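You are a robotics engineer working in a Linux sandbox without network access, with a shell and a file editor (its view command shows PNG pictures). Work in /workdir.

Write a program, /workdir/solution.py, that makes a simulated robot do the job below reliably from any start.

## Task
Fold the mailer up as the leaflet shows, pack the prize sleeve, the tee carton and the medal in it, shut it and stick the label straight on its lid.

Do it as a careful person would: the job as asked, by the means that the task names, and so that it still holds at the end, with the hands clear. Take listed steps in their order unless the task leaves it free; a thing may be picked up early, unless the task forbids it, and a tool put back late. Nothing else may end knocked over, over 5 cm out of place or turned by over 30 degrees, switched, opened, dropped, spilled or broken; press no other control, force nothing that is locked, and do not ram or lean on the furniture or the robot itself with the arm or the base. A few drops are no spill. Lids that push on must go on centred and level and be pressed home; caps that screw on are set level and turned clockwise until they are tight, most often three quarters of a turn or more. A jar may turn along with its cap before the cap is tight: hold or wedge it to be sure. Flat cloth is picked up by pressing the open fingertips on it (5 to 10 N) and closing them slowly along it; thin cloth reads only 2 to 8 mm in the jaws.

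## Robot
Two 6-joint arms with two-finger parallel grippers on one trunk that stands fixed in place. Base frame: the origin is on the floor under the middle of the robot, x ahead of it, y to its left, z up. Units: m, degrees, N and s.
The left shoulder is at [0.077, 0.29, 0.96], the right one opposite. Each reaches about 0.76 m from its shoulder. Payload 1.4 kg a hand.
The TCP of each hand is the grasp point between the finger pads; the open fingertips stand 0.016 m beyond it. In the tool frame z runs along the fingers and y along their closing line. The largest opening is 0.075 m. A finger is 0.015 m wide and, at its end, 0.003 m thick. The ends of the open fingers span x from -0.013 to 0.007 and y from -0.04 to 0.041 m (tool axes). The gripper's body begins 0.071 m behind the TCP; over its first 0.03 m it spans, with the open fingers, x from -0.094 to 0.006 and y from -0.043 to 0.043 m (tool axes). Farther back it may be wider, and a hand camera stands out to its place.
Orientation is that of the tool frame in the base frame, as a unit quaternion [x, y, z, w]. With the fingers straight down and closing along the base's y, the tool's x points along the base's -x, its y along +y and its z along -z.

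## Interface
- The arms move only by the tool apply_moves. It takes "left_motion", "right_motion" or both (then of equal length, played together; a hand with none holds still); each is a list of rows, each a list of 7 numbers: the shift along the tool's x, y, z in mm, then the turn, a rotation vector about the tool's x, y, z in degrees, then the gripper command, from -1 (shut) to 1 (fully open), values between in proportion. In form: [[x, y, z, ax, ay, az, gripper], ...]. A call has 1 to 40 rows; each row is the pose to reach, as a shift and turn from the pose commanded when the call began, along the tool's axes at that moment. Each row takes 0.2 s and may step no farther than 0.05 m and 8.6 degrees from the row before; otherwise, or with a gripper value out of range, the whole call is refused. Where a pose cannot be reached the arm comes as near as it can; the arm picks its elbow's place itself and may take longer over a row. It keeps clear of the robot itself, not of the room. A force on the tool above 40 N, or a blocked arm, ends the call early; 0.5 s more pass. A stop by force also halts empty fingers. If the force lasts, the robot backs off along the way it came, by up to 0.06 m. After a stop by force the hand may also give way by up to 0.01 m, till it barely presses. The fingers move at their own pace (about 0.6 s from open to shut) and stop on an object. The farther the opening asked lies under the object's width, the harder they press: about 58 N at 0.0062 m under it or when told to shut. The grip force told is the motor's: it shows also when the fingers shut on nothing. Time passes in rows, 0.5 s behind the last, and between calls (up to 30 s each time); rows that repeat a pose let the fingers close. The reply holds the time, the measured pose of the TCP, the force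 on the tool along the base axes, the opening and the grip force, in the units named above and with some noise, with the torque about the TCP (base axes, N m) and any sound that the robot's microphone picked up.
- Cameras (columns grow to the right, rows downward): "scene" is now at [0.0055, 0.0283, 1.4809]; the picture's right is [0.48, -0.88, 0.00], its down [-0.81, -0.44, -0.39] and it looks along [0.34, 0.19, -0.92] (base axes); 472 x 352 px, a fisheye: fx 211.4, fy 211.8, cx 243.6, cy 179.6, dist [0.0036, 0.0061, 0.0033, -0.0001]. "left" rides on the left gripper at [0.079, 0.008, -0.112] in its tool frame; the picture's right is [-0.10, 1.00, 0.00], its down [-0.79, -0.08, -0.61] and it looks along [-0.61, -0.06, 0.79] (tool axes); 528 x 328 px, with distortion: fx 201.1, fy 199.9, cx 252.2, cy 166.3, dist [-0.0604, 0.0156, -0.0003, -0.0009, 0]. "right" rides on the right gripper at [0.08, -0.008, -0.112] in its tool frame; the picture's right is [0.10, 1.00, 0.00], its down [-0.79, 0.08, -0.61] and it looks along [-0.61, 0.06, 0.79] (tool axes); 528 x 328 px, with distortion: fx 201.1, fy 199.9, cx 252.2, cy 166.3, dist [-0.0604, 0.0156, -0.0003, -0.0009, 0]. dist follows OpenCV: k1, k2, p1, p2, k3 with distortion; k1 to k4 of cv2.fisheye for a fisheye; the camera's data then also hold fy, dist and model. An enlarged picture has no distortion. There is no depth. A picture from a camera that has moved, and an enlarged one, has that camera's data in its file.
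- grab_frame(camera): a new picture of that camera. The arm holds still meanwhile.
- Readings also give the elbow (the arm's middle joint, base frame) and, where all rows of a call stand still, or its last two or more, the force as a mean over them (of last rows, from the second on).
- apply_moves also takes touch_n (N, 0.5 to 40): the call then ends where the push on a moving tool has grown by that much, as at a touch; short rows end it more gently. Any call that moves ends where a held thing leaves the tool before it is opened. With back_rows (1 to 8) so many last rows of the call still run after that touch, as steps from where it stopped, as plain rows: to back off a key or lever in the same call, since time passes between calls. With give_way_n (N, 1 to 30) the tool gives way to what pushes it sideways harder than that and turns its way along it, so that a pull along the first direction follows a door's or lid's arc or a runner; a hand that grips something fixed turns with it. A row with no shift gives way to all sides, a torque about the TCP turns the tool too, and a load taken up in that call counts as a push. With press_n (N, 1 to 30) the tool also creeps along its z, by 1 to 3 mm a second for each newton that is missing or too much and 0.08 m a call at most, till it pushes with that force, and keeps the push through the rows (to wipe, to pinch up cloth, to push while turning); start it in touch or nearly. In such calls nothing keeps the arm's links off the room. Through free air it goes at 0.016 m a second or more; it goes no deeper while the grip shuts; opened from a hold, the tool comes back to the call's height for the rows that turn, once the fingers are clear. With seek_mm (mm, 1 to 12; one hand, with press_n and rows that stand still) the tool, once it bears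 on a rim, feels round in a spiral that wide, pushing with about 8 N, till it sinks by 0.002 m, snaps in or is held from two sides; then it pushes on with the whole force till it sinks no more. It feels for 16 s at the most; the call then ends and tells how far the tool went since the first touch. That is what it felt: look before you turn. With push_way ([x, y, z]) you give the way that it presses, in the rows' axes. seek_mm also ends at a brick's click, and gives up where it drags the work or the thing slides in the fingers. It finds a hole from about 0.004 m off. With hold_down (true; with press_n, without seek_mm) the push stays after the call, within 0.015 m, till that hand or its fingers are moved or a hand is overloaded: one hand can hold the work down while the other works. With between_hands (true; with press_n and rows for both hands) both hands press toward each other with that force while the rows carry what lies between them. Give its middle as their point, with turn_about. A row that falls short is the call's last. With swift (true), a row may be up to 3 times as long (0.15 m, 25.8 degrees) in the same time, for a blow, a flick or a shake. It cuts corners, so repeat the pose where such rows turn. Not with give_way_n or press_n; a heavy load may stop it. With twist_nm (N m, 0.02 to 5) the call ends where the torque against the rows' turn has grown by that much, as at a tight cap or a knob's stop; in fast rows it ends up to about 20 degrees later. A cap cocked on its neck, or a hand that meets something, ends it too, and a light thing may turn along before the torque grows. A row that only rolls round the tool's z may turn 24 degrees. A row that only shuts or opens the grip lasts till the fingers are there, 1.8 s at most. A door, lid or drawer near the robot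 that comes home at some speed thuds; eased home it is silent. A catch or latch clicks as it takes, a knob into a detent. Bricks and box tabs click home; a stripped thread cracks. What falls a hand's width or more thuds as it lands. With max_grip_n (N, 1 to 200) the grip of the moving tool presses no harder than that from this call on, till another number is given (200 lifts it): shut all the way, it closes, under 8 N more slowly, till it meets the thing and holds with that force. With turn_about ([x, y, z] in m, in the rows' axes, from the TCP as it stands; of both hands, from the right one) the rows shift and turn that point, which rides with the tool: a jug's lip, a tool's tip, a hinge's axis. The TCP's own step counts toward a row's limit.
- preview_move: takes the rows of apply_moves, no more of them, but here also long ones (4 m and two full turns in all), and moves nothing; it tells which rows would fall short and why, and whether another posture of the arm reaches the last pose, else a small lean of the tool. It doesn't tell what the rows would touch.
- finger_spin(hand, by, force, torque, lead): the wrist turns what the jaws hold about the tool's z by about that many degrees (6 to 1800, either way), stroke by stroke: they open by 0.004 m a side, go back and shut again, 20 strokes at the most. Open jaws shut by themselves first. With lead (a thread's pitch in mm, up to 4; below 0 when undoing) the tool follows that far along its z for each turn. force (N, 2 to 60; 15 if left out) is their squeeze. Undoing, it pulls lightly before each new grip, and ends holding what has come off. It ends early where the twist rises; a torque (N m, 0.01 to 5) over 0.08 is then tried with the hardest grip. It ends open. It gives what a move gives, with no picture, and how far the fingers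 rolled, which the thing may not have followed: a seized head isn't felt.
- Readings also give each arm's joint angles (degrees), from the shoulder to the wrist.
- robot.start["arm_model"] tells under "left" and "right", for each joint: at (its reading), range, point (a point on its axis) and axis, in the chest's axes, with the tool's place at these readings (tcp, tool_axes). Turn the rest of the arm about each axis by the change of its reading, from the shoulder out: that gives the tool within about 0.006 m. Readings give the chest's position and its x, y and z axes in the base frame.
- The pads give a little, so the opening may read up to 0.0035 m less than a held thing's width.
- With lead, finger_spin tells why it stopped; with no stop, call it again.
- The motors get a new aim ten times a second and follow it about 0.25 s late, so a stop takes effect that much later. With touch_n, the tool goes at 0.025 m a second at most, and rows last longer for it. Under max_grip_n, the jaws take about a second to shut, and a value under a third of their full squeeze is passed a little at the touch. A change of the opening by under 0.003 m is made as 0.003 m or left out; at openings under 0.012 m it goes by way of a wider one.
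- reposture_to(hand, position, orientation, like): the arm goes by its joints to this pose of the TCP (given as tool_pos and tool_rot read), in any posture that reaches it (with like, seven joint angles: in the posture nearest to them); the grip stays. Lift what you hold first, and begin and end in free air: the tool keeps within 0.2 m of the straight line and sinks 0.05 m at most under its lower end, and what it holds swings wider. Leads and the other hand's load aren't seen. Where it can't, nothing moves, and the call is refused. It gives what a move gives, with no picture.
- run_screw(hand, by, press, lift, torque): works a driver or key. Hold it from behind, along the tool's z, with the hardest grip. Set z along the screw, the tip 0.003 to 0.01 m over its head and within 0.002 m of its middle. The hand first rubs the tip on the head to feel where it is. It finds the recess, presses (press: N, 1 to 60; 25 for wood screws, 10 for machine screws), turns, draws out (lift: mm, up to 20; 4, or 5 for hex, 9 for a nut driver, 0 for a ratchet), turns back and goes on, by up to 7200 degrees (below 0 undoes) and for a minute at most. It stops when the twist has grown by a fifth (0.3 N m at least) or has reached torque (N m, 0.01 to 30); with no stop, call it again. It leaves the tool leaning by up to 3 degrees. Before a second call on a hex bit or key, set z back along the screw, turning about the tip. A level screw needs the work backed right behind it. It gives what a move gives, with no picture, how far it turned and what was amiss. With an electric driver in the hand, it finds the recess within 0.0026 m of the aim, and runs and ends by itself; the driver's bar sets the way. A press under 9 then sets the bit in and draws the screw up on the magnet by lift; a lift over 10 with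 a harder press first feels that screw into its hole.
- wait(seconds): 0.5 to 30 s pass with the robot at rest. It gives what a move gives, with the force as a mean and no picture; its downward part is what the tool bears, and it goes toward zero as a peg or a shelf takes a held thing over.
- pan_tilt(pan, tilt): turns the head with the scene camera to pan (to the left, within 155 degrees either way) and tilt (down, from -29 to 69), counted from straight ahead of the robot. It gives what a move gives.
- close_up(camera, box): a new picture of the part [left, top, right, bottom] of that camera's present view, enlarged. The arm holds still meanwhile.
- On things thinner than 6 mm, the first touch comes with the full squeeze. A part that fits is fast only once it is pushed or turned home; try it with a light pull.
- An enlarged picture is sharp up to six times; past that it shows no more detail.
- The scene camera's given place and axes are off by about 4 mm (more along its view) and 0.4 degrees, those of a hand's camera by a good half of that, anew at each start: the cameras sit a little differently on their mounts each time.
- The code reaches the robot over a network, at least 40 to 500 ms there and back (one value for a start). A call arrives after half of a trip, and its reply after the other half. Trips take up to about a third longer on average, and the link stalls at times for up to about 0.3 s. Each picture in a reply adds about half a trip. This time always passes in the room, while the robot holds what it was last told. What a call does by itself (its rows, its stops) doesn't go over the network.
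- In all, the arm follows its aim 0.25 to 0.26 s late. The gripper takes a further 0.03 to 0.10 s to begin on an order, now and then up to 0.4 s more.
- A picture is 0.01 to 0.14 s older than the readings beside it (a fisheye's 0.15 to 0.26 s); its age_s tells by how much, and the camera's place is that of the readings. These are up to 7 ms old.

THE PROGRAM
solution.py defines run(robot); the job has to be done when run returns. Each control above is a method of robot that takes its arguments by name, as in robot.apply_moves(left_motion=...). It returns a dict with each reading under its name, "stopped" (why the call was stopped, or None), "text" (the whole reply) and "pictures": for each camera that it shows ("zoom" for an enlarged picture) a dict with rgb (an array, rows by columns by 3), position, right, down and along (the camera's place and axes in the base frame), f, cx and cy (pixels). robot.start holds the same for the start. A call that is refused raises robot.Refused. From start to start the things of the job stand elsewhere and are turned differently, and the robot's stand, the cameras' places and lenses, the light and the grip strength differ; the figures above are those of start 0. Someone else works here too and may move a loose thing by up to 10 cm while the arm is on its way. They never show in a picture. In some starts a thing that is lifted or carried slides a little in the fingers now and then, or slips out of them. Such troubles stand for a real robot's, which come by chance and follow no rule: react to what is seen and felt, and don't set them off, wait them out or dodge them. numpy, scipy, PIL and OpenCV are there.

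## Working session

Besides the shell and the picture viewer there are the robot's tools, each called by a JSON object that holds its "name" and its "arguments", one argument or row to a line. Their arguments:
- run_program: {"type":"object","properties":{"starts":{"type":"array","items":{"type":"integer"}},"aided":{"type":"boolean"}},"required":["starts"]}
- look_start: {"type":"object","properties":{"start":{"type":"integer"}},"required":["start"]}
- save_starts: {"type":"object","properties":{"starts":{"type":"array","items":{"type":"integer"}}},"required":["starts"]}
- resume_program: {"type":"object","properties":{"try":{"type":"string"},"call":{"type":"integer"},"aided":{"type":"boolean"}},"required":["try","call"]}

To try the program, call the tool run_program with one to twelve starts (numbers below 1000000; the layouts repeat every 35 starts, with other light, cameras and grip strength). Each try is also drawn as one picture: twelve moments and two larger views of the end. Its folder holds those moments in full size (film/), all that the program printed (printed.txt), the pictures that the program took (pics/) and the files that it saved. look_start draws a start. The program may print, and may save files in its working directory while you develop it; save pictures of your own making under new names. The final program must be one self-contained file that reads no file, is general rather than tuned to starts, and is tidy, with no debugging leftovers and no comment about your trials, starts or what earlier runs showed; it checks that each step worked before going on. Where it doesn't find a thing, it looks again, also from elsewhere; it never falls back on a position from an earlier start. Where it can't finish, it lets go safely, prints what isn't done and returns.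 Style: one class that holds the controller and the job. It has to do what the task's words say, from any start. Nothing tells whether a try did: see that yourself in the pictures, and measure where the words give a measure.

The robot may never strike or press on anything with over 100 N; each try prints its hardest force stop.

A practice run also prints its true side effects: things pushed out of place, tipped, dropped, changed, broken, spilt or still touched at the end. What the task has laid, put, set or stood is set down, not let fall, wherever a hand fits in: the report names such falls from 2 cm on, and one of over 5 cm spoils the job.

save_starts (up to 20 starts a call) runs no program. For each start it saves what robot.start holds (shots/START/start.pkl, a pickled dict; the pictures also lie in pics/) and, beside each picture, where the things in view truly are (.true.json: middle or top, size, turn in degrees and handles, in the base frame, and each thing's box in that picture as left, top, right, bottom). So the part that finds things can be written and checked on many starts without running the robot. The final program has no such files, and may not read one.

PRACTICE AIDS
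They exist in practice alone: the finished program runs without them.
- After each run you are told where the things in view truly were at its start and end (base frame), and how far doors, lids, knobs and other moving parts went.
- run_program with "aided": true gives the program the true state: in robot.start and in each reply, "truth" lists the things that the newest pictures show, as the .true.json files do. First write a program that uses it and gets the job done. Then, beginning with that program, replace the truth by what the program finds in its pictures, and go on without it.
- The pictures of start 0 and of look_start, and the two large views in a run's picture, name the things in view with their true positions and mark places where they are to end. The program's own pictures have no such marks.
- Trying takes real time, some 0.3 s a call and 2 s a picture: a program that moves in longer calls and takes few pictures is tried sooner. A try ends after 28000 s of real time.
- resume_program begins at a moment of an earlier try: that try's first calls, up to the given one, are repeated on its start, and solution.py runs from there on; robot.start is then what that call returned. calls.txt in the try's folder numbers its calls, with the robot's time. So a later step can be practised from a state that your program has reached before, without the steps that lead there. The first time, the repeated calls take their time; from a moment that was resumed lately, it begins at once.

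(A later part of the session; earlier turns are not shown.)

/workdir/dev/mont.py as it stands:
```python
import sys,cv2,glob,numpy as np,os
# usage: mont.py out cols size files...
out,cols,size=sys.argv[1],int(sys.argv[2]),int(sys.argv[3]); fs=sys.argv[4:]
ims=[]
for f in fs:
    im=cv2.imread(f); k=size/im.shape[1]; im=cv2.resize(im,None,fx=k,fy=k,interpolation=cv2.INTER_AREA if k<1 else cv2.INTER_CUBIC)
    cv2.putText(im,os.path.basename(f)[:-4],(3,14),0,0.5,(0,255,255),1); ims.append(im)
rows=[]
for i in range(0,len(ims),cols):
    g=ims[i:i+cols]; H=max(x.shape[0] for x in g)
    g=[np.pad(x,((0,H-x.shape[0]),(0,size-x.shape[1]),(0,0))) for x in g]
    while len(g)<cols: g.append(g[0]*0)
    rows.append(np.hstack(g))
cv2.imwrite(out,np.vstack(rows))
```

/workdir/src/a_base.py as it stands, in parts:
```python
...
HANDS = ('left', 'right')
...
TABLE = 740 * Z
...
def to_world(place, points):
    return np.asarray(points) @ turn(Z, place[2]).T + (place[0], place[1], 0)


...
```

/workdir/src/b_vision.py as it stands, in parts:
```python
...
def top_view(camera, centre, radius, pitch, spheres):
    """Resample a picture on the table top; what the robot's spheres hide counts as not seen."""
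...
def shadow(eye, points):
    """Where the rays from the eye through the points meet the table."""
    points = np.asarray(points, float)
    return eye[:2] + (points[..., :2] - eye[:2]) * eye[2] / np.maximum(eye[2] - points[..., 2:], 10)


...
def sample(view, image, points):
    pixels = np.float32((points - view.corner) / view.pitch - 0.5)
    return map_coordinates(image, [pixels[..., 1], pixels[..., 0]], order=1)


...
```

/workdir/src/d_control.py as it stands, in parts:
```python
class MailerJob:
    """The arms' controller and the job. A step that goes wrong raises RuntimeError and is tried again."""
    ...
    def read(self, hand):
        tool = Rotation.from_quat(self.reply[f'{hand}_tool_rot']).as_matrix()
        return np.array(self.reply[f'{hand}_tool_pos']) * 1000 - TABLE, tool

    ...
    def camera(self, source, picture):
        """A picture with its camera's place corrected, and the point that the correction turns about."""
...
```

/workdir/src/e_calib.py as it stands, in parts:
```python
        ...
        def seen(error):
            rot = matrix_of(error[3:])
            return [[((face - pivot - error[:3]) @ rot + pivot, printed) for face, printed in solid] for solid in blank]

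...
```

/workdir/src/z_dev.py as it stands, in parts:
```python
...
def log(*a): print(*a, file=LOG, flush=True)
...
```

```bash
cd /workdir && ls dev | tr '\n' ' '; ls runs/069_start0 | tr '\n' ' '; cat > dev/S.py <<'E'
import glob,pickle,json,os,sys
_src=''.join(open(f).read() for f in sorted(glob.glob('/workdir/src/[a-w]_*.py')))
exec(compile(_src,'src','exec'))
np.set_printoptions(precision=1,suppress=True,linewidth=200)
def load(f):
    d=pickle.load(open(f,'rb')); d['picture']['rgb']=cv2.imdecode(d['picture']['rgb'],1)[:,:,::-1].copy(); return d
def job(d):
    j=MailerJob.__new__(MailerJob); j.__dict__.update(d['state']); j.reply=d['reply']; return j
def save(name,imgs,cols=4,size=300):
    imgs=[cv2.resize(np.uint8(np.clip(i if i.ndim==3 else np.dstack([i*255]*3),0,255)),(size,size),interpolation=cv2.INTER_AREA if len(i)>size else cv2.INTER_LINEAR) for i in imgs]
    while len(imgs)%cols: imgs.append(imgs[0]*0)
    cv2.imwrite(name,np.vstack([np.hstack(imgs[i:i+cols]) for i in range(0,len(imgs),cols)])[:,:,::-1])
E
cat > /tmp/a.py <<'E'
import sys; sys.path.insert(0,'/workdir/dev')
from S import *
for f in sorted(glob.glob('/workdir/runs/069_start0/p_*.pkl')):
    d=load(f); print(f[-10:],d['source'],d['control'],d['picture']['rgb'].shape,[k for k in d['truth'] if not k.startswith('mailer ')])
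print(d['truth'])
E
python3 /tmp/a.py | cut -c1-1500
```

```text
bodyfit.py cal12.py cam.py dry.py dry2.py e1.py e10.py e11.py e12.py e13.py e14.py e15.py e16.py e17.py e18.py e19.py e2.py e20.py e21.py e22.py e23.py e24.py e25.py e26.py e27.py e28.py e29.py e3.py e30.py e31.py e32.py e33.py e34.py e35.py e36.py e37.py e38.py e39.py e4.py e40.py e41.py e42.py e43.py e43d.py e44.py e45.py e46.py e5.py e6.py e7.py e8.py e9.py fitarm.py fitarm2.py fitarm3.py fitarm4.py kfit.py kin.py kin2.py ks.py lagfit.py lay.py lay2.py lg lib0.py lib1.py lib2.py mk mk2 mkcal.py model.py mont.py o1.py pnp.py pnp12.pkl pnp14.pkl pnp18.pkl q1.py q2.py t_kin.py calls.txt film film.png log.txt p_0004.pkl p_0005.pkl p_0006.pkl p_0007.pkl p_0008.pkl p_0009.pkl p_0010.pkl p_0011.pkl p_0013.pkl p_0015.pkl p_0017.pkl p_0019.pkl p_0021.pkl p_0023.pkl p_0025.pkl p_0027.pkl p_0029.pkl p_0031.pkl p_0040.pkl p_0042.pkl p_0044.pkl p_0046.pkl p_0048.pkl p_0050.pkl p_0052.pkl p_0054.pkl p_0056.pkl p_0058.pkl p_0072.pkl p_0074.pkl p_0079.pkl p_0082.pkl pics printed.txt solution.py p_0004.pkl scene grab_frame (352, 472, 3) ['mailer', 'prize sleeve', 'tee carton', 'medal', 'label']
p_0005.pkl scene close_up (472, 472, 3) ['mailer', 'prize sleeve', 'tee carton', 'medal', 'label']
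p_0006.pkl scene close_up (472, 472, 3) ['mailer', 'prize sleeve', 'tee carton', 'medal', 'label']
p_0007.pkl scene grab_frame (352, 472, 3) ['mailer', 'prize sleeve', 'tee carton', 'medal', 'label']
p_0008.pkl scene close_up (472, 472, 3) ['mailer', 'prize sleeve', 'tee carton', 'medal', 'label']
p_0009.pkl scene close_up (472, 472, 3) ['mailer', 'prize sleeve', 'tee carton', 'medal', 'label']
p_0010.pkl scene close_up (472, 472, 3) ['mailer', 'prize sleeve', 'tee carton', 'medal', 'label']
p_0011.pkl scene close_up (472, 472, 3) ['mailer', 'prize sleeve', 'tee carton', 'medal', 'label']
p_0013.pkl left grab_frame (328, 528, 3) ['mailer', 'prize sleeve', 'tee carton', 'medal', 'label']
p_0015.pkl left grab_frame (328, 528, 3) ['mailer', 'prize sleeve', 'tee carton', 'medal', 'label']
p_0017.pkl left grab_frame (328, 528, 3) ['mailer', 'prize sleeve', 'tee carton', 'medal', 'label']
p_0019.pkl left grab_frame (328, 528, 3) ['mailer', 'prize sleeve', 'tee carton', 'medal', 'label']
p_0021.pkl left grab_frame (328, 528, 3) ['mailer', 'prize sleeve', 'tee carton', 'medal', 'label']
p_0023.pkl left grab_frame (328, 528, 3) ['mailer', 'prize sleeve', 'tee carton', 'medal', 'label']
p_0025.pkl left grab_frame (328, 528, 3) ['mailer', 'prize sleeve', 'tee carton', 'medal', 'label']
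p_0027.pkl left grab_frame (328, 528, 3) ['mailer', 'prize sleeve', 'tee carton', 'medal', 'label']
p_0029.pkl left grab_frame (328, 528, 3) ['mailer', 'prize sleeve', 'tee carton', 'medal', 'label']
p_0031.pkl scene close_up (472, 472, 3) ['mailer', 'prize sleeve', 'tee carton', 'medal', 'label']
p_0040.pkl right grab_frame (328, 528, 3) ['mailer', 'prize sleeve', 'tee carton', 'medal', 'label']
p_0042.pkl right grab_frame (328, 528, 3) ['mailer', 'prize sleeve', 'tee carton', 'medal', 'label']
p_0044.pkl right grab_frame (328, 528, 3) ['mailer', 'prize sleeve', 'tee carton', 'medal', 'label']
p_0046.pkl right grab_frame (328, 528, 3) ['mailer', 'prize sleeve', 'tee carton', 'medal', 'label']
p_0048.pkl right grab_frame (328, 528, 3) ['mailer', 'prize sleeve', 'tee carton', 'medal', 'label']
p_0050.pkl right grab_frame (328, 528, 3) ['mailer', 'prize sleeve', 'tee carton', 'medal', 'label']
p_0052.pkl right grab_frame (328, 528, 3) ['mailer', 'prize sleeve', 'tee carton', 'medal', 'label']
p_0054.pkl right grab_frame (328, 528, 3) ['mailer', 'prize sleeve', 'tee carton', 'medal', 'label']
p_0056.pkl right grab_frame (328, 528, 3) ['mailer', 'prize sleeve', 'tee carton', 'medal', 'label', 'label block']
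p_0058.pkl scene close_up (472, 472, 3) ['mailer', 'prize sleeve', 'tee carton', 'medal', 'label']
p_0072.pkl left grab_frame (328, 528, 3) ['mailer', 'prize sleeve', 'tee carton', 'medal', 'label', 'leaflet']
p_0074.pkl left grab_frame (328, 528, 3) ['mailer', 'prize sleeve', 'tee carton', 'medal', 'label']
p_0079.pkl right grab_frame (328, 528, 3) ['mailer', 'prize sleeve', 'tee carton', 'medal', 'label', 'label block']
p_0082.pkl right grab_frame (328, 528, 3) ['mailer', 'prize sleeve', 'tee carton', 'medal', 'label', 'label block']
{'mailer': {'name': 'mailer', 'centre': [0.49, -0.029, 0.742], 'size': [0.166, 0.098, 0.003], 'yaw': 128.0, 'tilt': 0, 'foot_top_z': [0.74, 0.743]}, 'prize sleeve': {'name': 'prize sleeve', 'centre': [0.713, 0.239, 0.761], 'size': [0.088, 0.043, 0.043], 'yaw': 170.0, 'tilt': 0, 'foot_top_z': [0.74, 0.783]}, 'mailer inside': {'name': 'mailer inside', 'top': [0.487, -0.032, 0.743], 'size': [0.122, 0.071], 'yaw': 128.0}, 'tee carton': {'name': 'tee carton', 'centre': [0.38, 0.276, 0.749], 'size': [0.076, 0.04, 0.018], 'yaw': 98.0, 'tilt': 0, 'foot_top_z': [0.74, 0.758]}, 'medal': {'name': 'medal', 'centre': [0.486, -0.264, 0.749], 'size': [0.05, 0.05, 0.018], 'yaw': 179.0, 'tilt': 0, 'foot_top_z': [0.74, 0.758]}, 'label': {'name': 'label', 'centre': [0.644, -0.265, 0.804], 'size': [0.056, 0.072, 0.0], 'yaw': -62.0, 'tilt': 0, 'foot_top_z': [0.804, 0.805]}, 'label block': {'name': 'label block', 'centre': [0.669, -0.252, 0.772], 'size': [0.084, 0.08, 0.064], 'yaw': -62.0, 'tilt': 0, 'foot_top_z': [0.74, 0.804]}, 'mailer left inner wall': {'name': 'mailer left inner wall', 'centre': [0.598, -0.167, 0.742], 'handles': [[0.611, -0.183, 0.742]], 'moves': 'turns', 'axis': [-0.78, -0.62, 0.0], 'pivot': [0.581, -0.145, 0.742], 'now': -0.0, 'shut_open':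 [90.0, 0.0]}, 'mailer left wall top': {'name': 'mailer left wall top', 'centre': [0.579, -0.142, 0.742], 'moves': 'turns', 'axis': [-0.78, -0.62, 0.0], 'pivot': [0.577, -0.139, 0.742], 'now': -0.0, 'shut_open': [90.0, 0.0]}, 'mailer left 
```

```bash
cd /workdir && cat > /tmp/a.py <<'E'
import sys; sys.path.insert(0,'/workdir/dev')
from S import *
imgs=[]
for s in (0,3,10,17,19,20):
    fs=sorted(glob.glob(f'/workdir/runs/069_start{s}/p_*.pkl'))
    for f,n in zip(fs[4:8]+fs[-4:],['prize sleeve','tee carton','medal','label']*2):
        d=load(f); j=job(d); T=load(fs[3])['truth']; p=np.array(T[n]['centre'])*1000-TABLE
        cam=j.camera(d['source'],d['picture'])[0]
        c,r=(np.concatenate(x) for x in zip(*map(j.spheres,HANDS)))
        v=top_view(cam,shadow(cam['position']*1000-TABLE,p),70 if n!='label' else 100,1,(c,r*1.15+4)); imgs.append(np.rot90(v.rgb*(0.6+0.4*v.seen[...,None]))[:,::-1])
save('/tmp/m.png',imgs,8,190)
E
python3 /tmp/a.py
```

```text
(no output)
```

View /tmp/m.png

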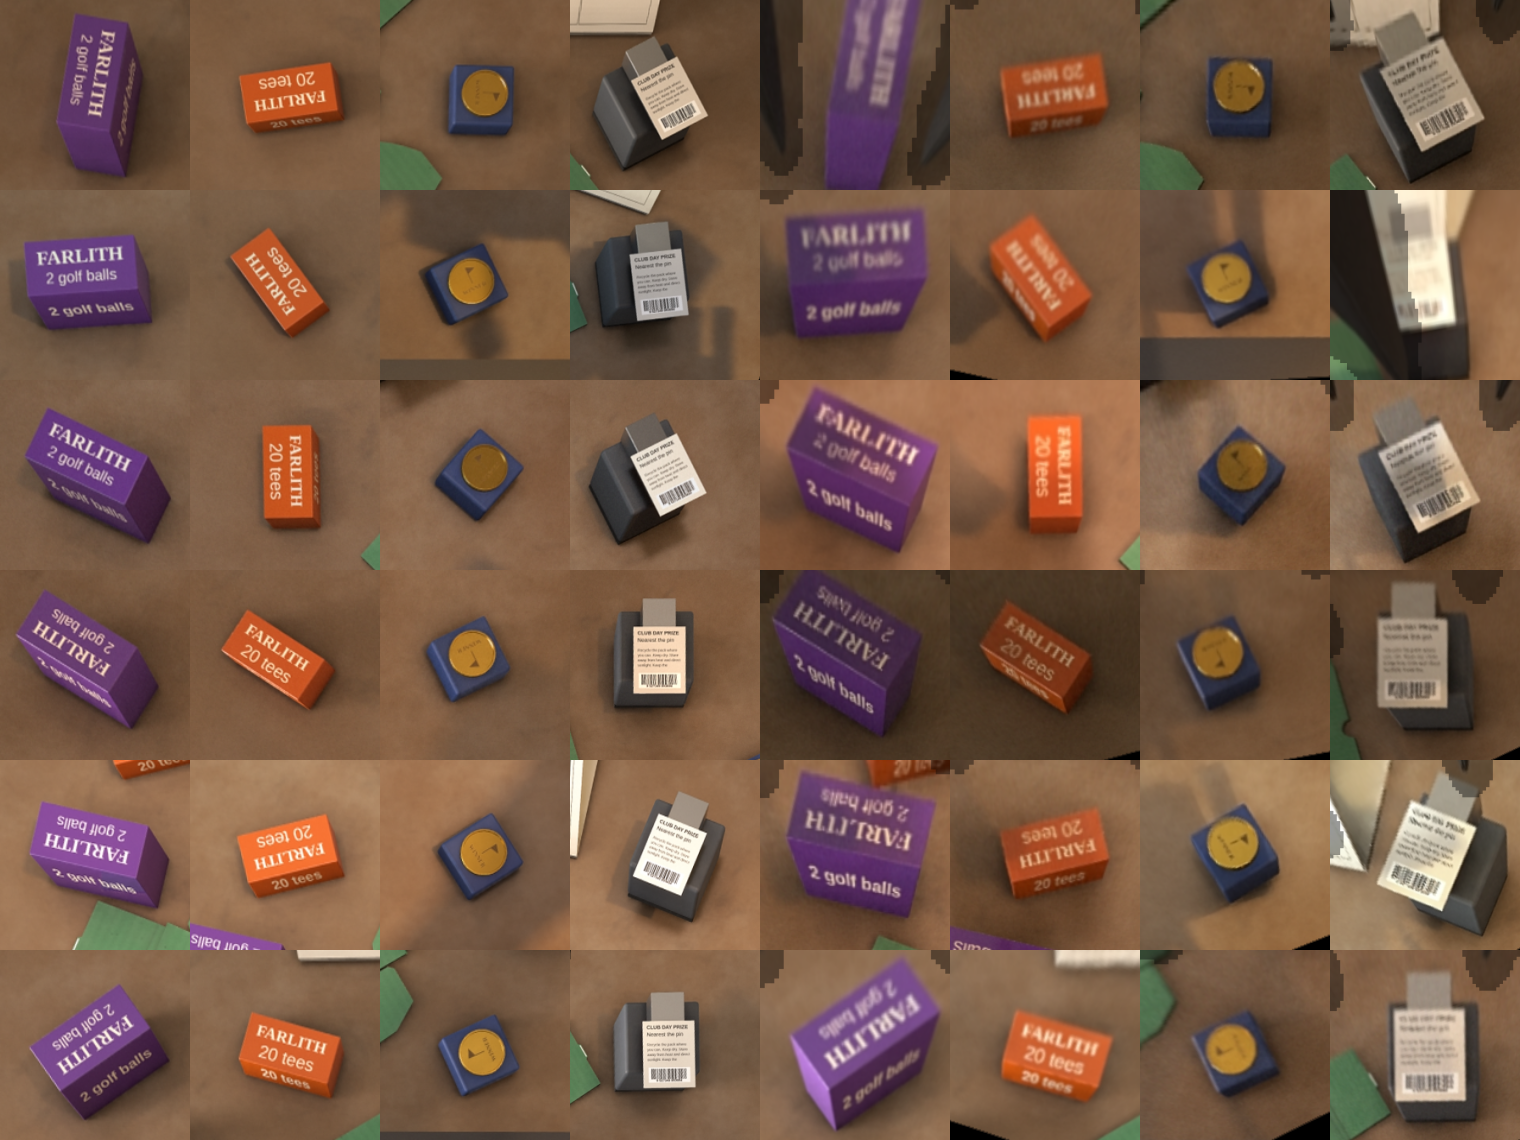

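```bash
cd /workdir && for r in runs/04[4-9]_start12 runs/05*_start12 runs/06*_start12; do echo $r $(ls $r/pics | grep -c zoom.png) $(ls $r/pics | grep -c true) $(ls $r/pics | wc -l); done; ls runs/047_start12/pics | head -12; cat $(ls runs/047_start12/pics/*zoom.json | head -1) | tr -d ' \n' | cut -c1-600; grep "look" runs/047_start12/log.txt | head -5 | cut -c1-250
```

```text
runs/044_start12 0 0 0
runs/045_start12 0 0 0
runs/046_start12 0 0 0
runs/047_start12 0 0 0
runs/048_start12 0 0 0
runs/049_start12 0 0 0
runs/050_start12 0 0 0
runs/051_start12 0 0 0
runs/052_start12 0 0 0
runs/053_start12 0 0 0
runs/054_start12 0 0 0
runs/055_start12 0 0 0
runs/056_start12 0 0 0
runs/057_start12 5 0 38
runs/058_start12 0 0 4
runs/059_start12 3 0 38
runs/060_start12 4 0 32
runs/061_start12 8 0 64
runs/062_start12 8 0 70
runs/063_start12 3 0 44
runs/064_start12 3 0 34
runs/065_start12 3 0 26
runs/066_start12 3 0 20
runs/067_start12 3 0 22
runs/068_start12 5 0 34
[2] look None F=75.2 B=-0.0 Lo=0.1 Lt=0.0 Lfe=-1.1 Ro=0.1 Rt=0.0 Ri=-0.0 Rfe=-1.1 Rbe=0.7 | box [0. 0. 2.] -38.0 0
[9] look rest F=87.5 B=-0.0 Lo=0.1 Lt=0.0 Lfe=-10.4 Lbe=0.1 Ro=0.5 Rt=0.0 Ri=-0.0 Rfe=-10.4 Rbe=0.7 | box [ 1.2 -8.   2. ] -38.0 0
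[22] look None F=87.3 B=0.0 L=0.0 T=0.0 Lo=0.0 Lt=0.0 Li=-0.0 Lfe=-10.4 Lbe=0.0 Lw=0.6 Rbe=0.7 | box [-2.8  0.3  2. ] -38.0 0
[38] look None F=87.3 B=0.0 L=0.0 T=0.0 Lo=0.0 Lt=0.0 Li=-0.0 Lfe=-10.4 Lbe=10.4 Lw=0.6 Rbe=0.7 | box [-0.6  0.8  2. ] -38.0 0
[41] look under F=87.2 B=-0.0 L=0.0 T=0.0 Lo=-0.0 Lt=0.0 Li=-0.0 Lfe=-10.4 Lbe=11.7 Lw=0.6 | box [15.4 -1.9  2. ] -39.0 0ls: cannot access 'runs/044_start12/pics': No such file or directory
ls: cannot access 'runs/044_start12/pics': No such file or directory
ls: cannot access 'runs/044_start12/pics': No such file or directory
ls: cannot access 'runs/045_start12/pics': No such file or directory
ls: cannot access 'runs/045_start12/pics': No such file or directory
ls: cannot access 'runs/045_start12/pics': No such file or directory
ls: cannot access 'runs/046_start12/pics': No such file or directory
ls: cannot access 'runs/046_start12/pics': No such file or directory
ls: cannot access 'runs/046_start12/pics': No such file or directory
ls: cannot access 'runs/047_start12/pics': No such file or directory
ls: cannot access 'runs/047_start12/pics': No such file or directory
ls: cannot access 'runs/047_start12/pics': No such file or directory
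ls: cannot access 'runs/048_start12/pics': No such file or directory
ls: cannot access 'runs/048_start12/pics': No such file or directory
ls: cannot access 'runs/048_start12/pics': No such file or directory
ls: cannot access 'runs/049_start12/pics': No such file or directory
ls: cannot access 'runs/049_start12/pics': No such file or directory
ls: cannot access 'runs/049_start12/pics': No such file or directory
ls: cannot access 'runs/050_start12/pics': No such file or directory
ls: cannot access 'runs/050_start12/pics': No such file or directory
ls: cannot access 'runs/050_start12/pics': No such file or directory
ls: cannot access 'runs/051_start12/pics': No such file or directory
ls: cannot access 'runs/051_start12/pics': No such file or directory
ls: cannot access 'runs/051_start12/pics': No such file or directory
ls: cannot access 'runs/052_start12/pics': No such file or directory
ls: cannot access 'runs/052_start12/pics': No such file or directory
ls: cannot access 'runs/052_start12/pics': No such file or directory
ls: cannot access 'runs/053_start12/pics': No such file or directory
ls: cannot access 'runs/053_start12/pics': No such file or directory
ls: cannot access 'runs/053_start12/pics': No such file or directory
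ls: cannot access 'runs/054_start12/pics': No such file or directory
ls: cannot access 'runs/054_start12/pics': No such file or directory
ls: cannot access 'runs/054_start12/pics': No such file or directory
ls: cannot access 'runs/055_start12/pics': No such file or directory
ls: cannot access 'runs/055_start12/pics': No such file or directory
ls: cannot access 'runs/055_start12/pics': No such file or directory
ls: cannot access 'runs/056_start12/pics': No such file or directory
ls: cannot access 'runs/056_start12/pics': No such file or directory
ls: cannot access 'runs/056_start12/pics': No such file or directory
ls: cannot access 'runs/047_start12/pics': No such file or directory
ls: cannot access 'runs/047_start12/pics/*zoom.json': No such file or directory
```

```bash
cd /workdir && mkdir -p data/old && for r in 057 059 060 061 062 063 064 065 066 067 068; do for f in runs/${r}_start12/pics/*zoom.*; do cp $f data/old/${r}_$(basename $f); done; cp runs/${r}_start12/log.txt data/old/${r}_log.txt; done; mkdir -p data/069; for s in 0 3 10 17 19 20; do mkdir -p data/069/$s; cp runs/069_start$s/p_*.pkl data/069/$s/; done; ls data/old/*.png | tr '\n' ' '; cat data/old/060_001_zoom.json | tr -d ' \n'; ls runs/047_start12 | tr '\n' ' '; python3 dev/mont.py /tmp/m.png 4 380 $(ls data/old/057*.png | head -2) $(ls data/old/060*.png | tail -2) $(ls data/old/062*.png | tail -3) $(ls data/old/068*.png | tail -1); df -h /workdir | tail -1; nproc
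```

```text
data/old/057_267_zoom.png data/old/057_269_zoom.png data/old/057_274_zoom.png data/old/057_334_zoom.png data/old/057_339_zoom.png data/old/059_341_zoom.png data/old/059_346_zoom.png data/old/059_399_zoom.png data/old/060_403_zoom.png data/old/060_416_zoom.png data/old/060_430_zoom.png data/old/060_443_zoom.png data/old/061_404_zoom.png data/old/061_406_zoom.png data/old/061_419_zoom.png data/old/061_433_zoom.png data/old/061_446_zoom.png data/old/061_465_zoom.png data/old/061_484_zoom.png data/old/061_520_zoom.png data/old/062_405_zoom.png data/old/062_407_zoom.png data/old/062_419_zoom.png data/old/062_433_zoom.png data/old/062_445_zoom.png data/old/062_467_zoom.png data/old/062_489_zoom.png data/old/062_527_zoom.png data/old/063_490_zoom.png data/old/063_492_zoom.png data/old/063_537_zoom.png data/old/064_491_zoom.png data/old/064_493_zoom.png data/old/064_530_zoom.png data/old/065_491_zoom.png data/old/065_493_zoom.png data/old/065_526_zoom.png data/old/066_491_zoom.png data/old/066_493_zoom.png data/old/066_519_zoom.png data/old/067_491_zoom.png data/old/067_493_zoom.png data/old/067_519_zoom.png data/old/068_520_zoom.png data/old/068_522_zoom.png data/old/068_536_zoom.png data/old/068_541_zoom.png data/old/068_554_zoom.png calls.txt film.png log.txt printed.txt solution.py v_009_rest.png v_017_p3.png v_019_p10.png v_029_p4.png v_031_p14.png v_033_p26.png v_035_p36.png v_041_under.png v_043_grip.png v_045_ear.png v_048_rest.png v_050_grip2.png v_052_w60.png v_055_c1.png v_058_c2.png v_060_w85.png v_062_w105.png v_064_w146.png v_065_sc.png v_069_c3.png v_070_sc.png /dev/vda        252G  2.4G   79G   3% /
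2cat: data/old/060_001_zoom.json: No such file or directory
```

View /tmp/m.png

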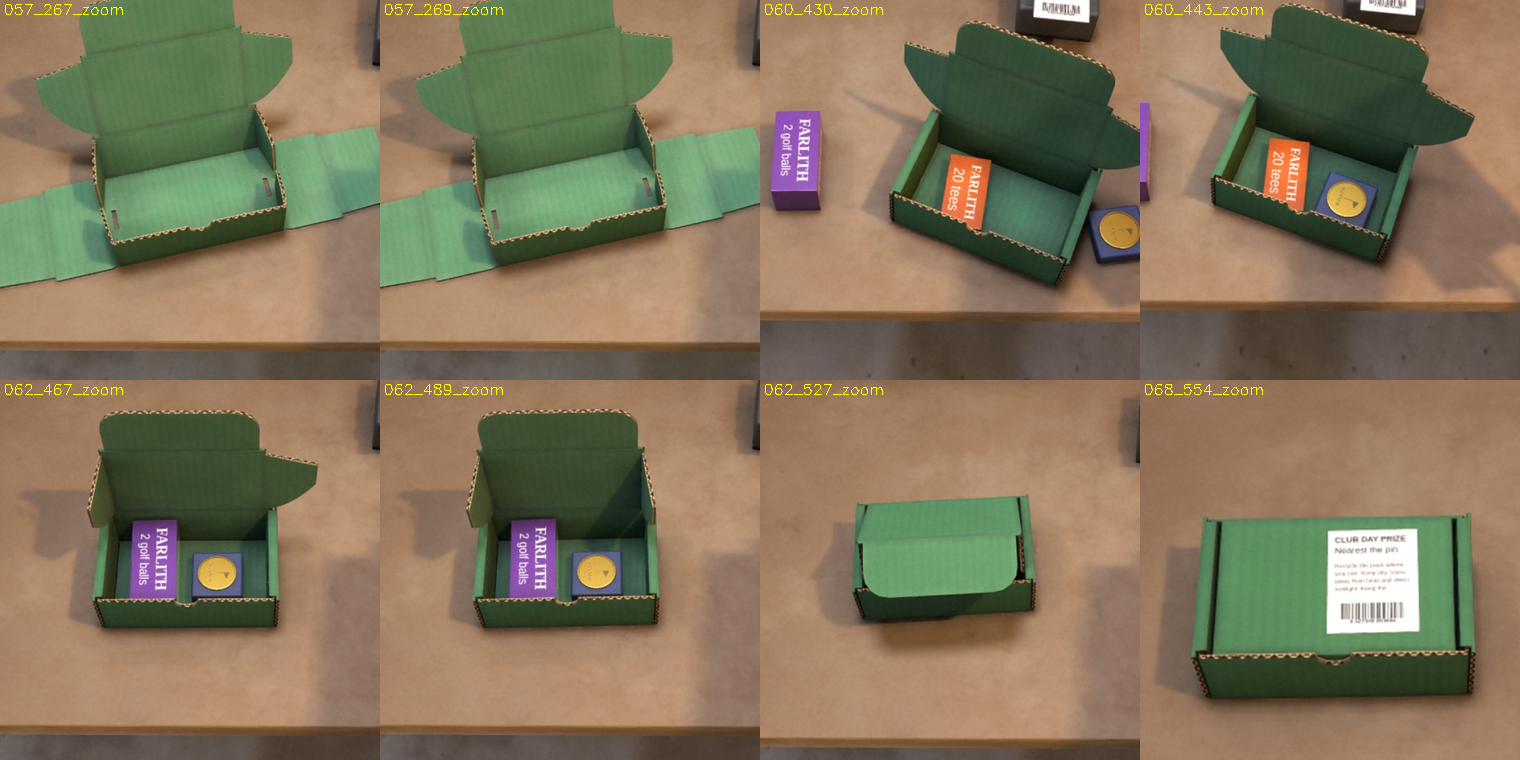

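```bash
cd /workdir && for s in 0 10 17; do grep -h "settle" runs/069_start$s/log.txt | cut -c1-120; done; python3 - <<'E'
import re,glob,numpy as np
np.set_printoptions(precision=1,suppress=True)
for s in (0,3,10,17,19,20):
    L=[]
    for l in open(f'/workdir/runs/069_start{s}/log.txt'):
        if ' cam ' in l:
            a=re.findall(r'array\(\[(.*?)\]\)',l); L.append([[float(x) for x in b.split(',')] for b in a])
    L=np.array(L); A,B=L[1:10,0],L[10:19,1]; print(s,'L',A.mean(0),A.std(0),'R',B.mean(0),B.std(0))
E
cat data/old/060_443_zoom.json | tr -d ' \n'; echo; grep -h "look" data/old/057_log.txt | sed -n '1p;2p;$p' | cut -c1-250
```

```text
[62 116s] settle right [-2.   0.6  2. ] -> [-0.8 -0.8 -2.9]
[71 137s] settle left [-2.1 -0.7 -4.7] -> [-3.7 -0.  -7. ]
[78 146s] settle right [-2.3 -1.1 -1.5] -> [ 0.   0.3 -1. ]
[62 114s] settle right [0.3 2.5 2.4] -> [0.5 0.7 2.3]
[77 139s] settle right [-0.8 -0.9  2.9] -> [ 1.4 -0.3  0.5]
[81 143s] settle right [ 2.4 -0.8  3.9] -> [ 0.4  0.  -0.1]
[74 138s] settle right [ 1.6 -0.8  0.6] -> [-0.3 -0.  -0.4]
0 L [0.1 0.3 0.1] [1.  1.4 1.1] R [-0.2  1.2  0.5] [0.8 1.1 1.1]
3 L [-0.2  0.6  0.3] [0.7 1.4 1. ] R [-0.   0.3 -0.4] [1.1 0.8 1.2]
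10 L [-0.5  0.6  0.2] [0.5 0.7 1. ] R [-0.4  0.8 -0.1] [0.8 0.8 1. ]
17 L [ 0.  -0.1 -0. ] [0.7 0.5 0.7] R [ 0.2 -0.3 -0.7] [0.5 1.  1.4]
19 L [-0.1  0.3  0.2] [1.3 0.8 0.8] R [-0.2  0.1 -0.1] [0.8 1.2 1.2]
20 L [-0.1  0.4  0.2] [0.8 0.6 1.1] R [ 0.1 -0.   0.2] [0.9 0.6 0.9]
{"position":[0.0212,0.0,1.4883],"right":[0.0007,-1.0,0.0],"down":[-0.8669,-0.0006,-0.4985],"along":[0.4985,0.0004,-0.8669],"f":1051.7,"cx":110.1,"cy":169.0,"age_s":0.175}
[2] look None F=85.7 L=-1.5 T=0.0 Lo=-0.5 Lt=0.4 Li=0.5 Lfe=83.1 Lbe=81.6 Lw=-14.1 Ri=0.1 | box [0. 0. 2.] -76.0 0
[7] look None F=86.1 B=75.1 L=-1.3 Lfe=83.1 Ro=0.6 Rt=0.1 Ri=0.1 Rfe=84.1 Rbe=81.2 Rw=-1.4 | box [-4.  7.  2.] -89.0 0
[93] look None F=87.5 B=87.9 Lo=89.6 Lt=80.2 Li=99.0 Lfe=89.4 Lbe=89.4 Lw=-14.0 Ri=0.2 Rw=-1.0 | box [-1.  0.  2.] -88.0 1
```

```bash
cd /workdir && cat > /tmp/a.py <<'E'
import sys; sys.path.insert(0,'/workdir/dev')
from S import *
imgs=[]
for s in (0,3,10,17,19,20):
    fs=sorted(glob.glob(f'/workdir/data/069/{s}/p_*.pkl'))
    d=load(fs[3]); j=job(d); cam=j.camera('scene',d['picture'])[0]
    c,r=(np.concatenate(x) for x in zip(*map(j.spheres,HANDS)))
    v=top_view(cam,(480,0),640,3,(c,r*1.15+4)); f=lambda a:np.rot90(a)[:,::-1]
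    red, green, blue = np.moveaxis(cv2.GaussianBlur(v.rgb, (0, 0), 1), -1, 0) + 4
    brown = (v.seen > 0) & (red > 1.15 * green) & (green > blue)
    t=[np.median(c[brown]) for c in (red,green,blue)]; print(s,t)
    a=np.log(red/green*t[1]/t[0]); b=np.log(blue/green*t[1]/t[2])
    imgs+= [f(v.rgb*(0.6+0.4*v.seen[...,None])), f(np.dstack([128+a*400,128+0*a,128+b*400]))]
save('/tmp/m.png',imgs,4,400)
E
python3 /tmp/a.py
```

```text
0 [np.float32(94.57147), np.float32(71.66027), np.float32(51.52138)]
3 [np.float32(96.42229), np.float32(76.13817), np.float32(56.433224)]
10 [np.float32(119.003876), np.float32(91.815216), np.float32(70.931564)]
17 [np.float32(86.126434), np.float32(63.866116), np.float32(45.630302)]
19 [np.float32(130.49818), np.float32(97.76504), np.float32(72.27269)]
20 [np.float32(95.223366), np.float32(72.784004), np.float32(54.13235)]
```

View /tmp/m.png

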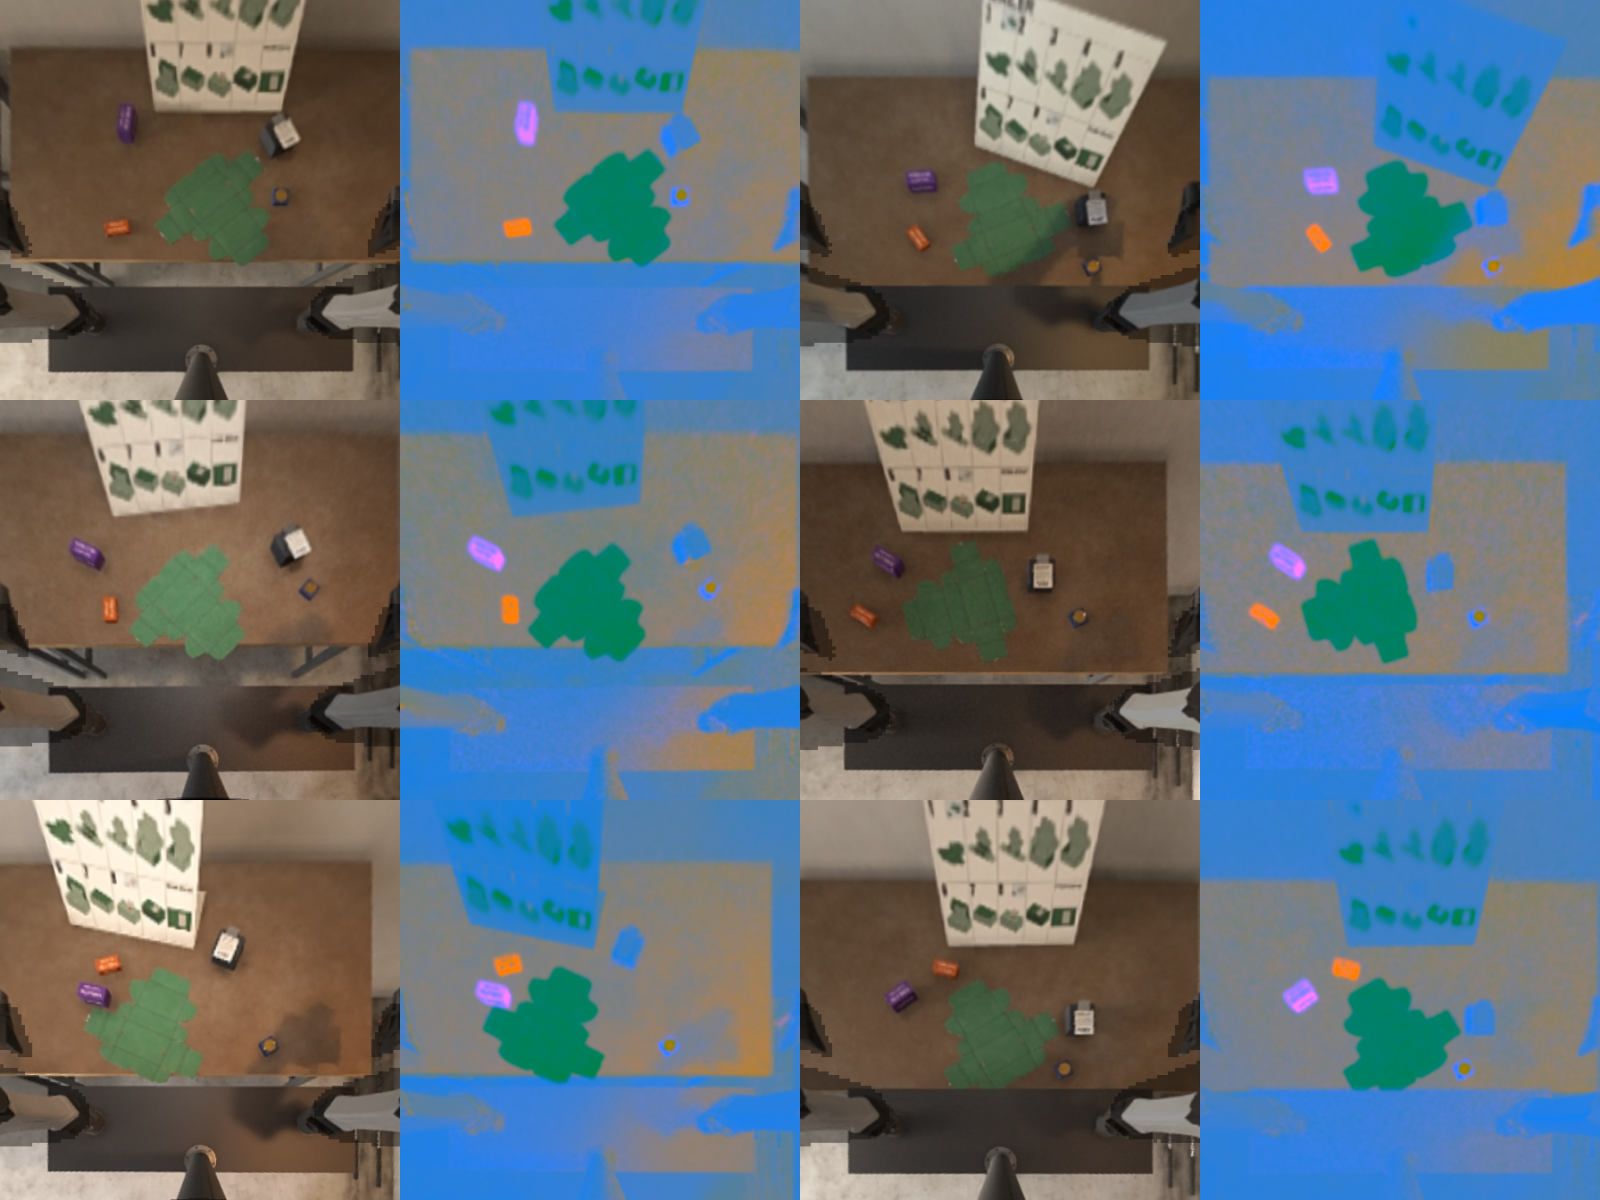

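```bash
cd /workdir && cat > /tmp/a.py <<'E'
import sys; sys.path.insert(0,'/workdir/dev')
from S import *
np.set_printoptions(precision=2)
for s in (0,3,10,17,19,20):
    fs=sorted(glob.glob(f'/workdir/data/069/{s}/p_*.pkl')); T=load(fs[3])['truth']
    for f,n,pts in [(fs[3],'medal',[(0,0,18),(21,21,18),(-21,21,18),(-21,-21,18)]),(fs[6],'medal',[(8,8,18),(21,21,18),(-21,21,18),(-21,-21,18)]),(fs[3],'label',[(0,0,64),(0,-35,64),(-42,20,30),(-35,20,64)]),(fs[7],'label',[(26,0,64),(0,50,64),(-42,20,30),(-35,20,64)])]:
        d=load(f); j=job(d); p=np.array(T[n]['centre'])*1000-TABLE
        cam=j.camera(d['source'],d['picture'])[0]
        c,r=(np.concatenate(x) for x in zip(*map(j.spheres,HANDS)))
        v=top_view(cam,p,640 if f==fs[3] else 110,3 if f==fs[3] else 1,(c,r*1.15+4))
        red, green, blue = np.moveaxis(cv2.GaussianBlur(v.rgb, (0, 0), .6), -1, 0) + 4
        brown = (v.seen > 0) & (red > 1.15 * green) & (green > blue)
        t=[np.median(c[brown]) for c in (red,green,blue)]
        a=np.log(red/green*t[1]/t[0]); b=np.log(blue/green*t[1]/t[2]); g=green/t[1]
        off=j.box[:2]-np.array(T['mailer']['centre'][:2])*1000
        P=shadow(v.eye,to_world((*(p[:2]+off),T[n]['yaw']),pts))
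        print(s,n,f==fs[3],*[np.array([sample(v,x,P)[i] for x in (a,b,g)]) for i in range(len(pts))])
E
python3 /tmp/a.py | sort -k2,3
```

```text
0 label False [-0.17  0.2   2.27] [-0.19  0.21  1.36] [-0.26  0.32  1.1 ] [-0.24  0.28  0.4 ]
10 label False [-0.21  0.2   2.14] [-0.18  0.2   0.95] [-0.27  0.31  0.56] [-0.14  0.24  0.24]
17 label False [-0.19  0.19  2.4 ] [-0.2   0.22  1.56] [-0.29  0.34  0.94] [-0.23  0.28  0.64]
19 label False [-0.28  0.27  2.08] [-0.2   0.23  1.23] [-0.22  0.3   0.73] [-0.25  0.29  0.78]
20 label False [-0.18  0.18  2.31] [-0.18  0.18  1.61] [-0.25  0.28  1.23] [-0.21  0.25  0.67]
3 label False [-0.18  0.19  1.91] [-0.15  0.14  1.62] [-0.3   0.29  0.73] [-0.21  0.24  0.59]
0 label True [-0.16  0.18  2.21] [-0.09  0.11  1.23] [-0.25  0.31  1.02] [-0.15  0.19  0.86]
10 label True [-0.18  0.1   2.37] [-0.05 -0.    1.09] [-0.28  0.23  0.6 ] [-0.21  0.11  0.7 ]
17 label True [-0.15  0.16  2.28] [-0.15  0.15  1.01] [-0.23  0.29  0.88] [-0.17  0.21  1.01]
19 label True [-0.18  0.19  2.2 ] [-0.22  0.22  1.24] [-0.18  0.19  1.22] [-0.14  0.15  0.97]
20 label True [-0.17  0.2   2.28] [-0.17  0.18  1.58] [-0.26  0.3   1.11] [-0.17  0.21  0.71]
3 label True [-0.21  0.3   1.71] [-0.19  0.29  1.22] [-0.35  0.43  0.56] [-0.23  0.34  0.77]
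0 medal False [ 0.07 -0.65  1.15] [-0.34  0.62  0.69] [-0.17  0.39  0.74] [-0.28  0.56  0.73]
10 medal False [ 0.08 -0.74  0.89] [-0.3   0.59  0.69] [-0.36  0.63  0.76] [-0.33  0.64  0.68]
17 medal False [ 0.03 -0.68  1.39] [-0.36  0.62  0.75] [-0.35  0.61  0.72] [-0.35  0.63  0.77]
19 medal False [ 0.03 -0.61  1.05] [-0.36  0.72  0.58] [-0.32  0.64  0.71] [-0.34  0.65  0.77]
20 medal False [ 0.04 -0.63  1.61] [-0.37  0.67  0.77] [-0.33  0.62  0.8 ] [-0.29  0.57  0.76]
3 medal False [ 0.14 -0.86  1.45] [-0.06  0.27  0.8 ] [-0.25  0.48  0.98] [-0.2   0.43  0.98]
0 medal True [ 0.08 -0.64  1.29] [-0.08  0.29  0.81] [-0.04  0.18  0.88] [-0.11  0.38  0.89]
10 medal True [ 0.12 -0.66  1.14] [-0.01  0.08  0.91] [-0.16  0.41  0.76] [-0.03  0.16  0.85]
17 medal True [ 0.08 -0.64  1.36] [-0.2   0.52  0.71] [-0.03  0.24  0.74] [-0.03  0.22  0.83]
19 medal True [ 0.08 -0.7   1.17] [-0.1   0.26  0.71] [-0.07  0.25  0.83] [-0.2   0.47  0.73]
20 medal True [ 0.08 -0.67  1.35] [-0.21  0.51  0.72] [-0.16  0.47  0.65] [-0.04  0.18  0.72]
3 medal True [ 0.15 -0.79  1.28] [-0.03  0.22  0.79] [-0.15  0.45  0.8 ] [-0.08  0.34  0.74]
```

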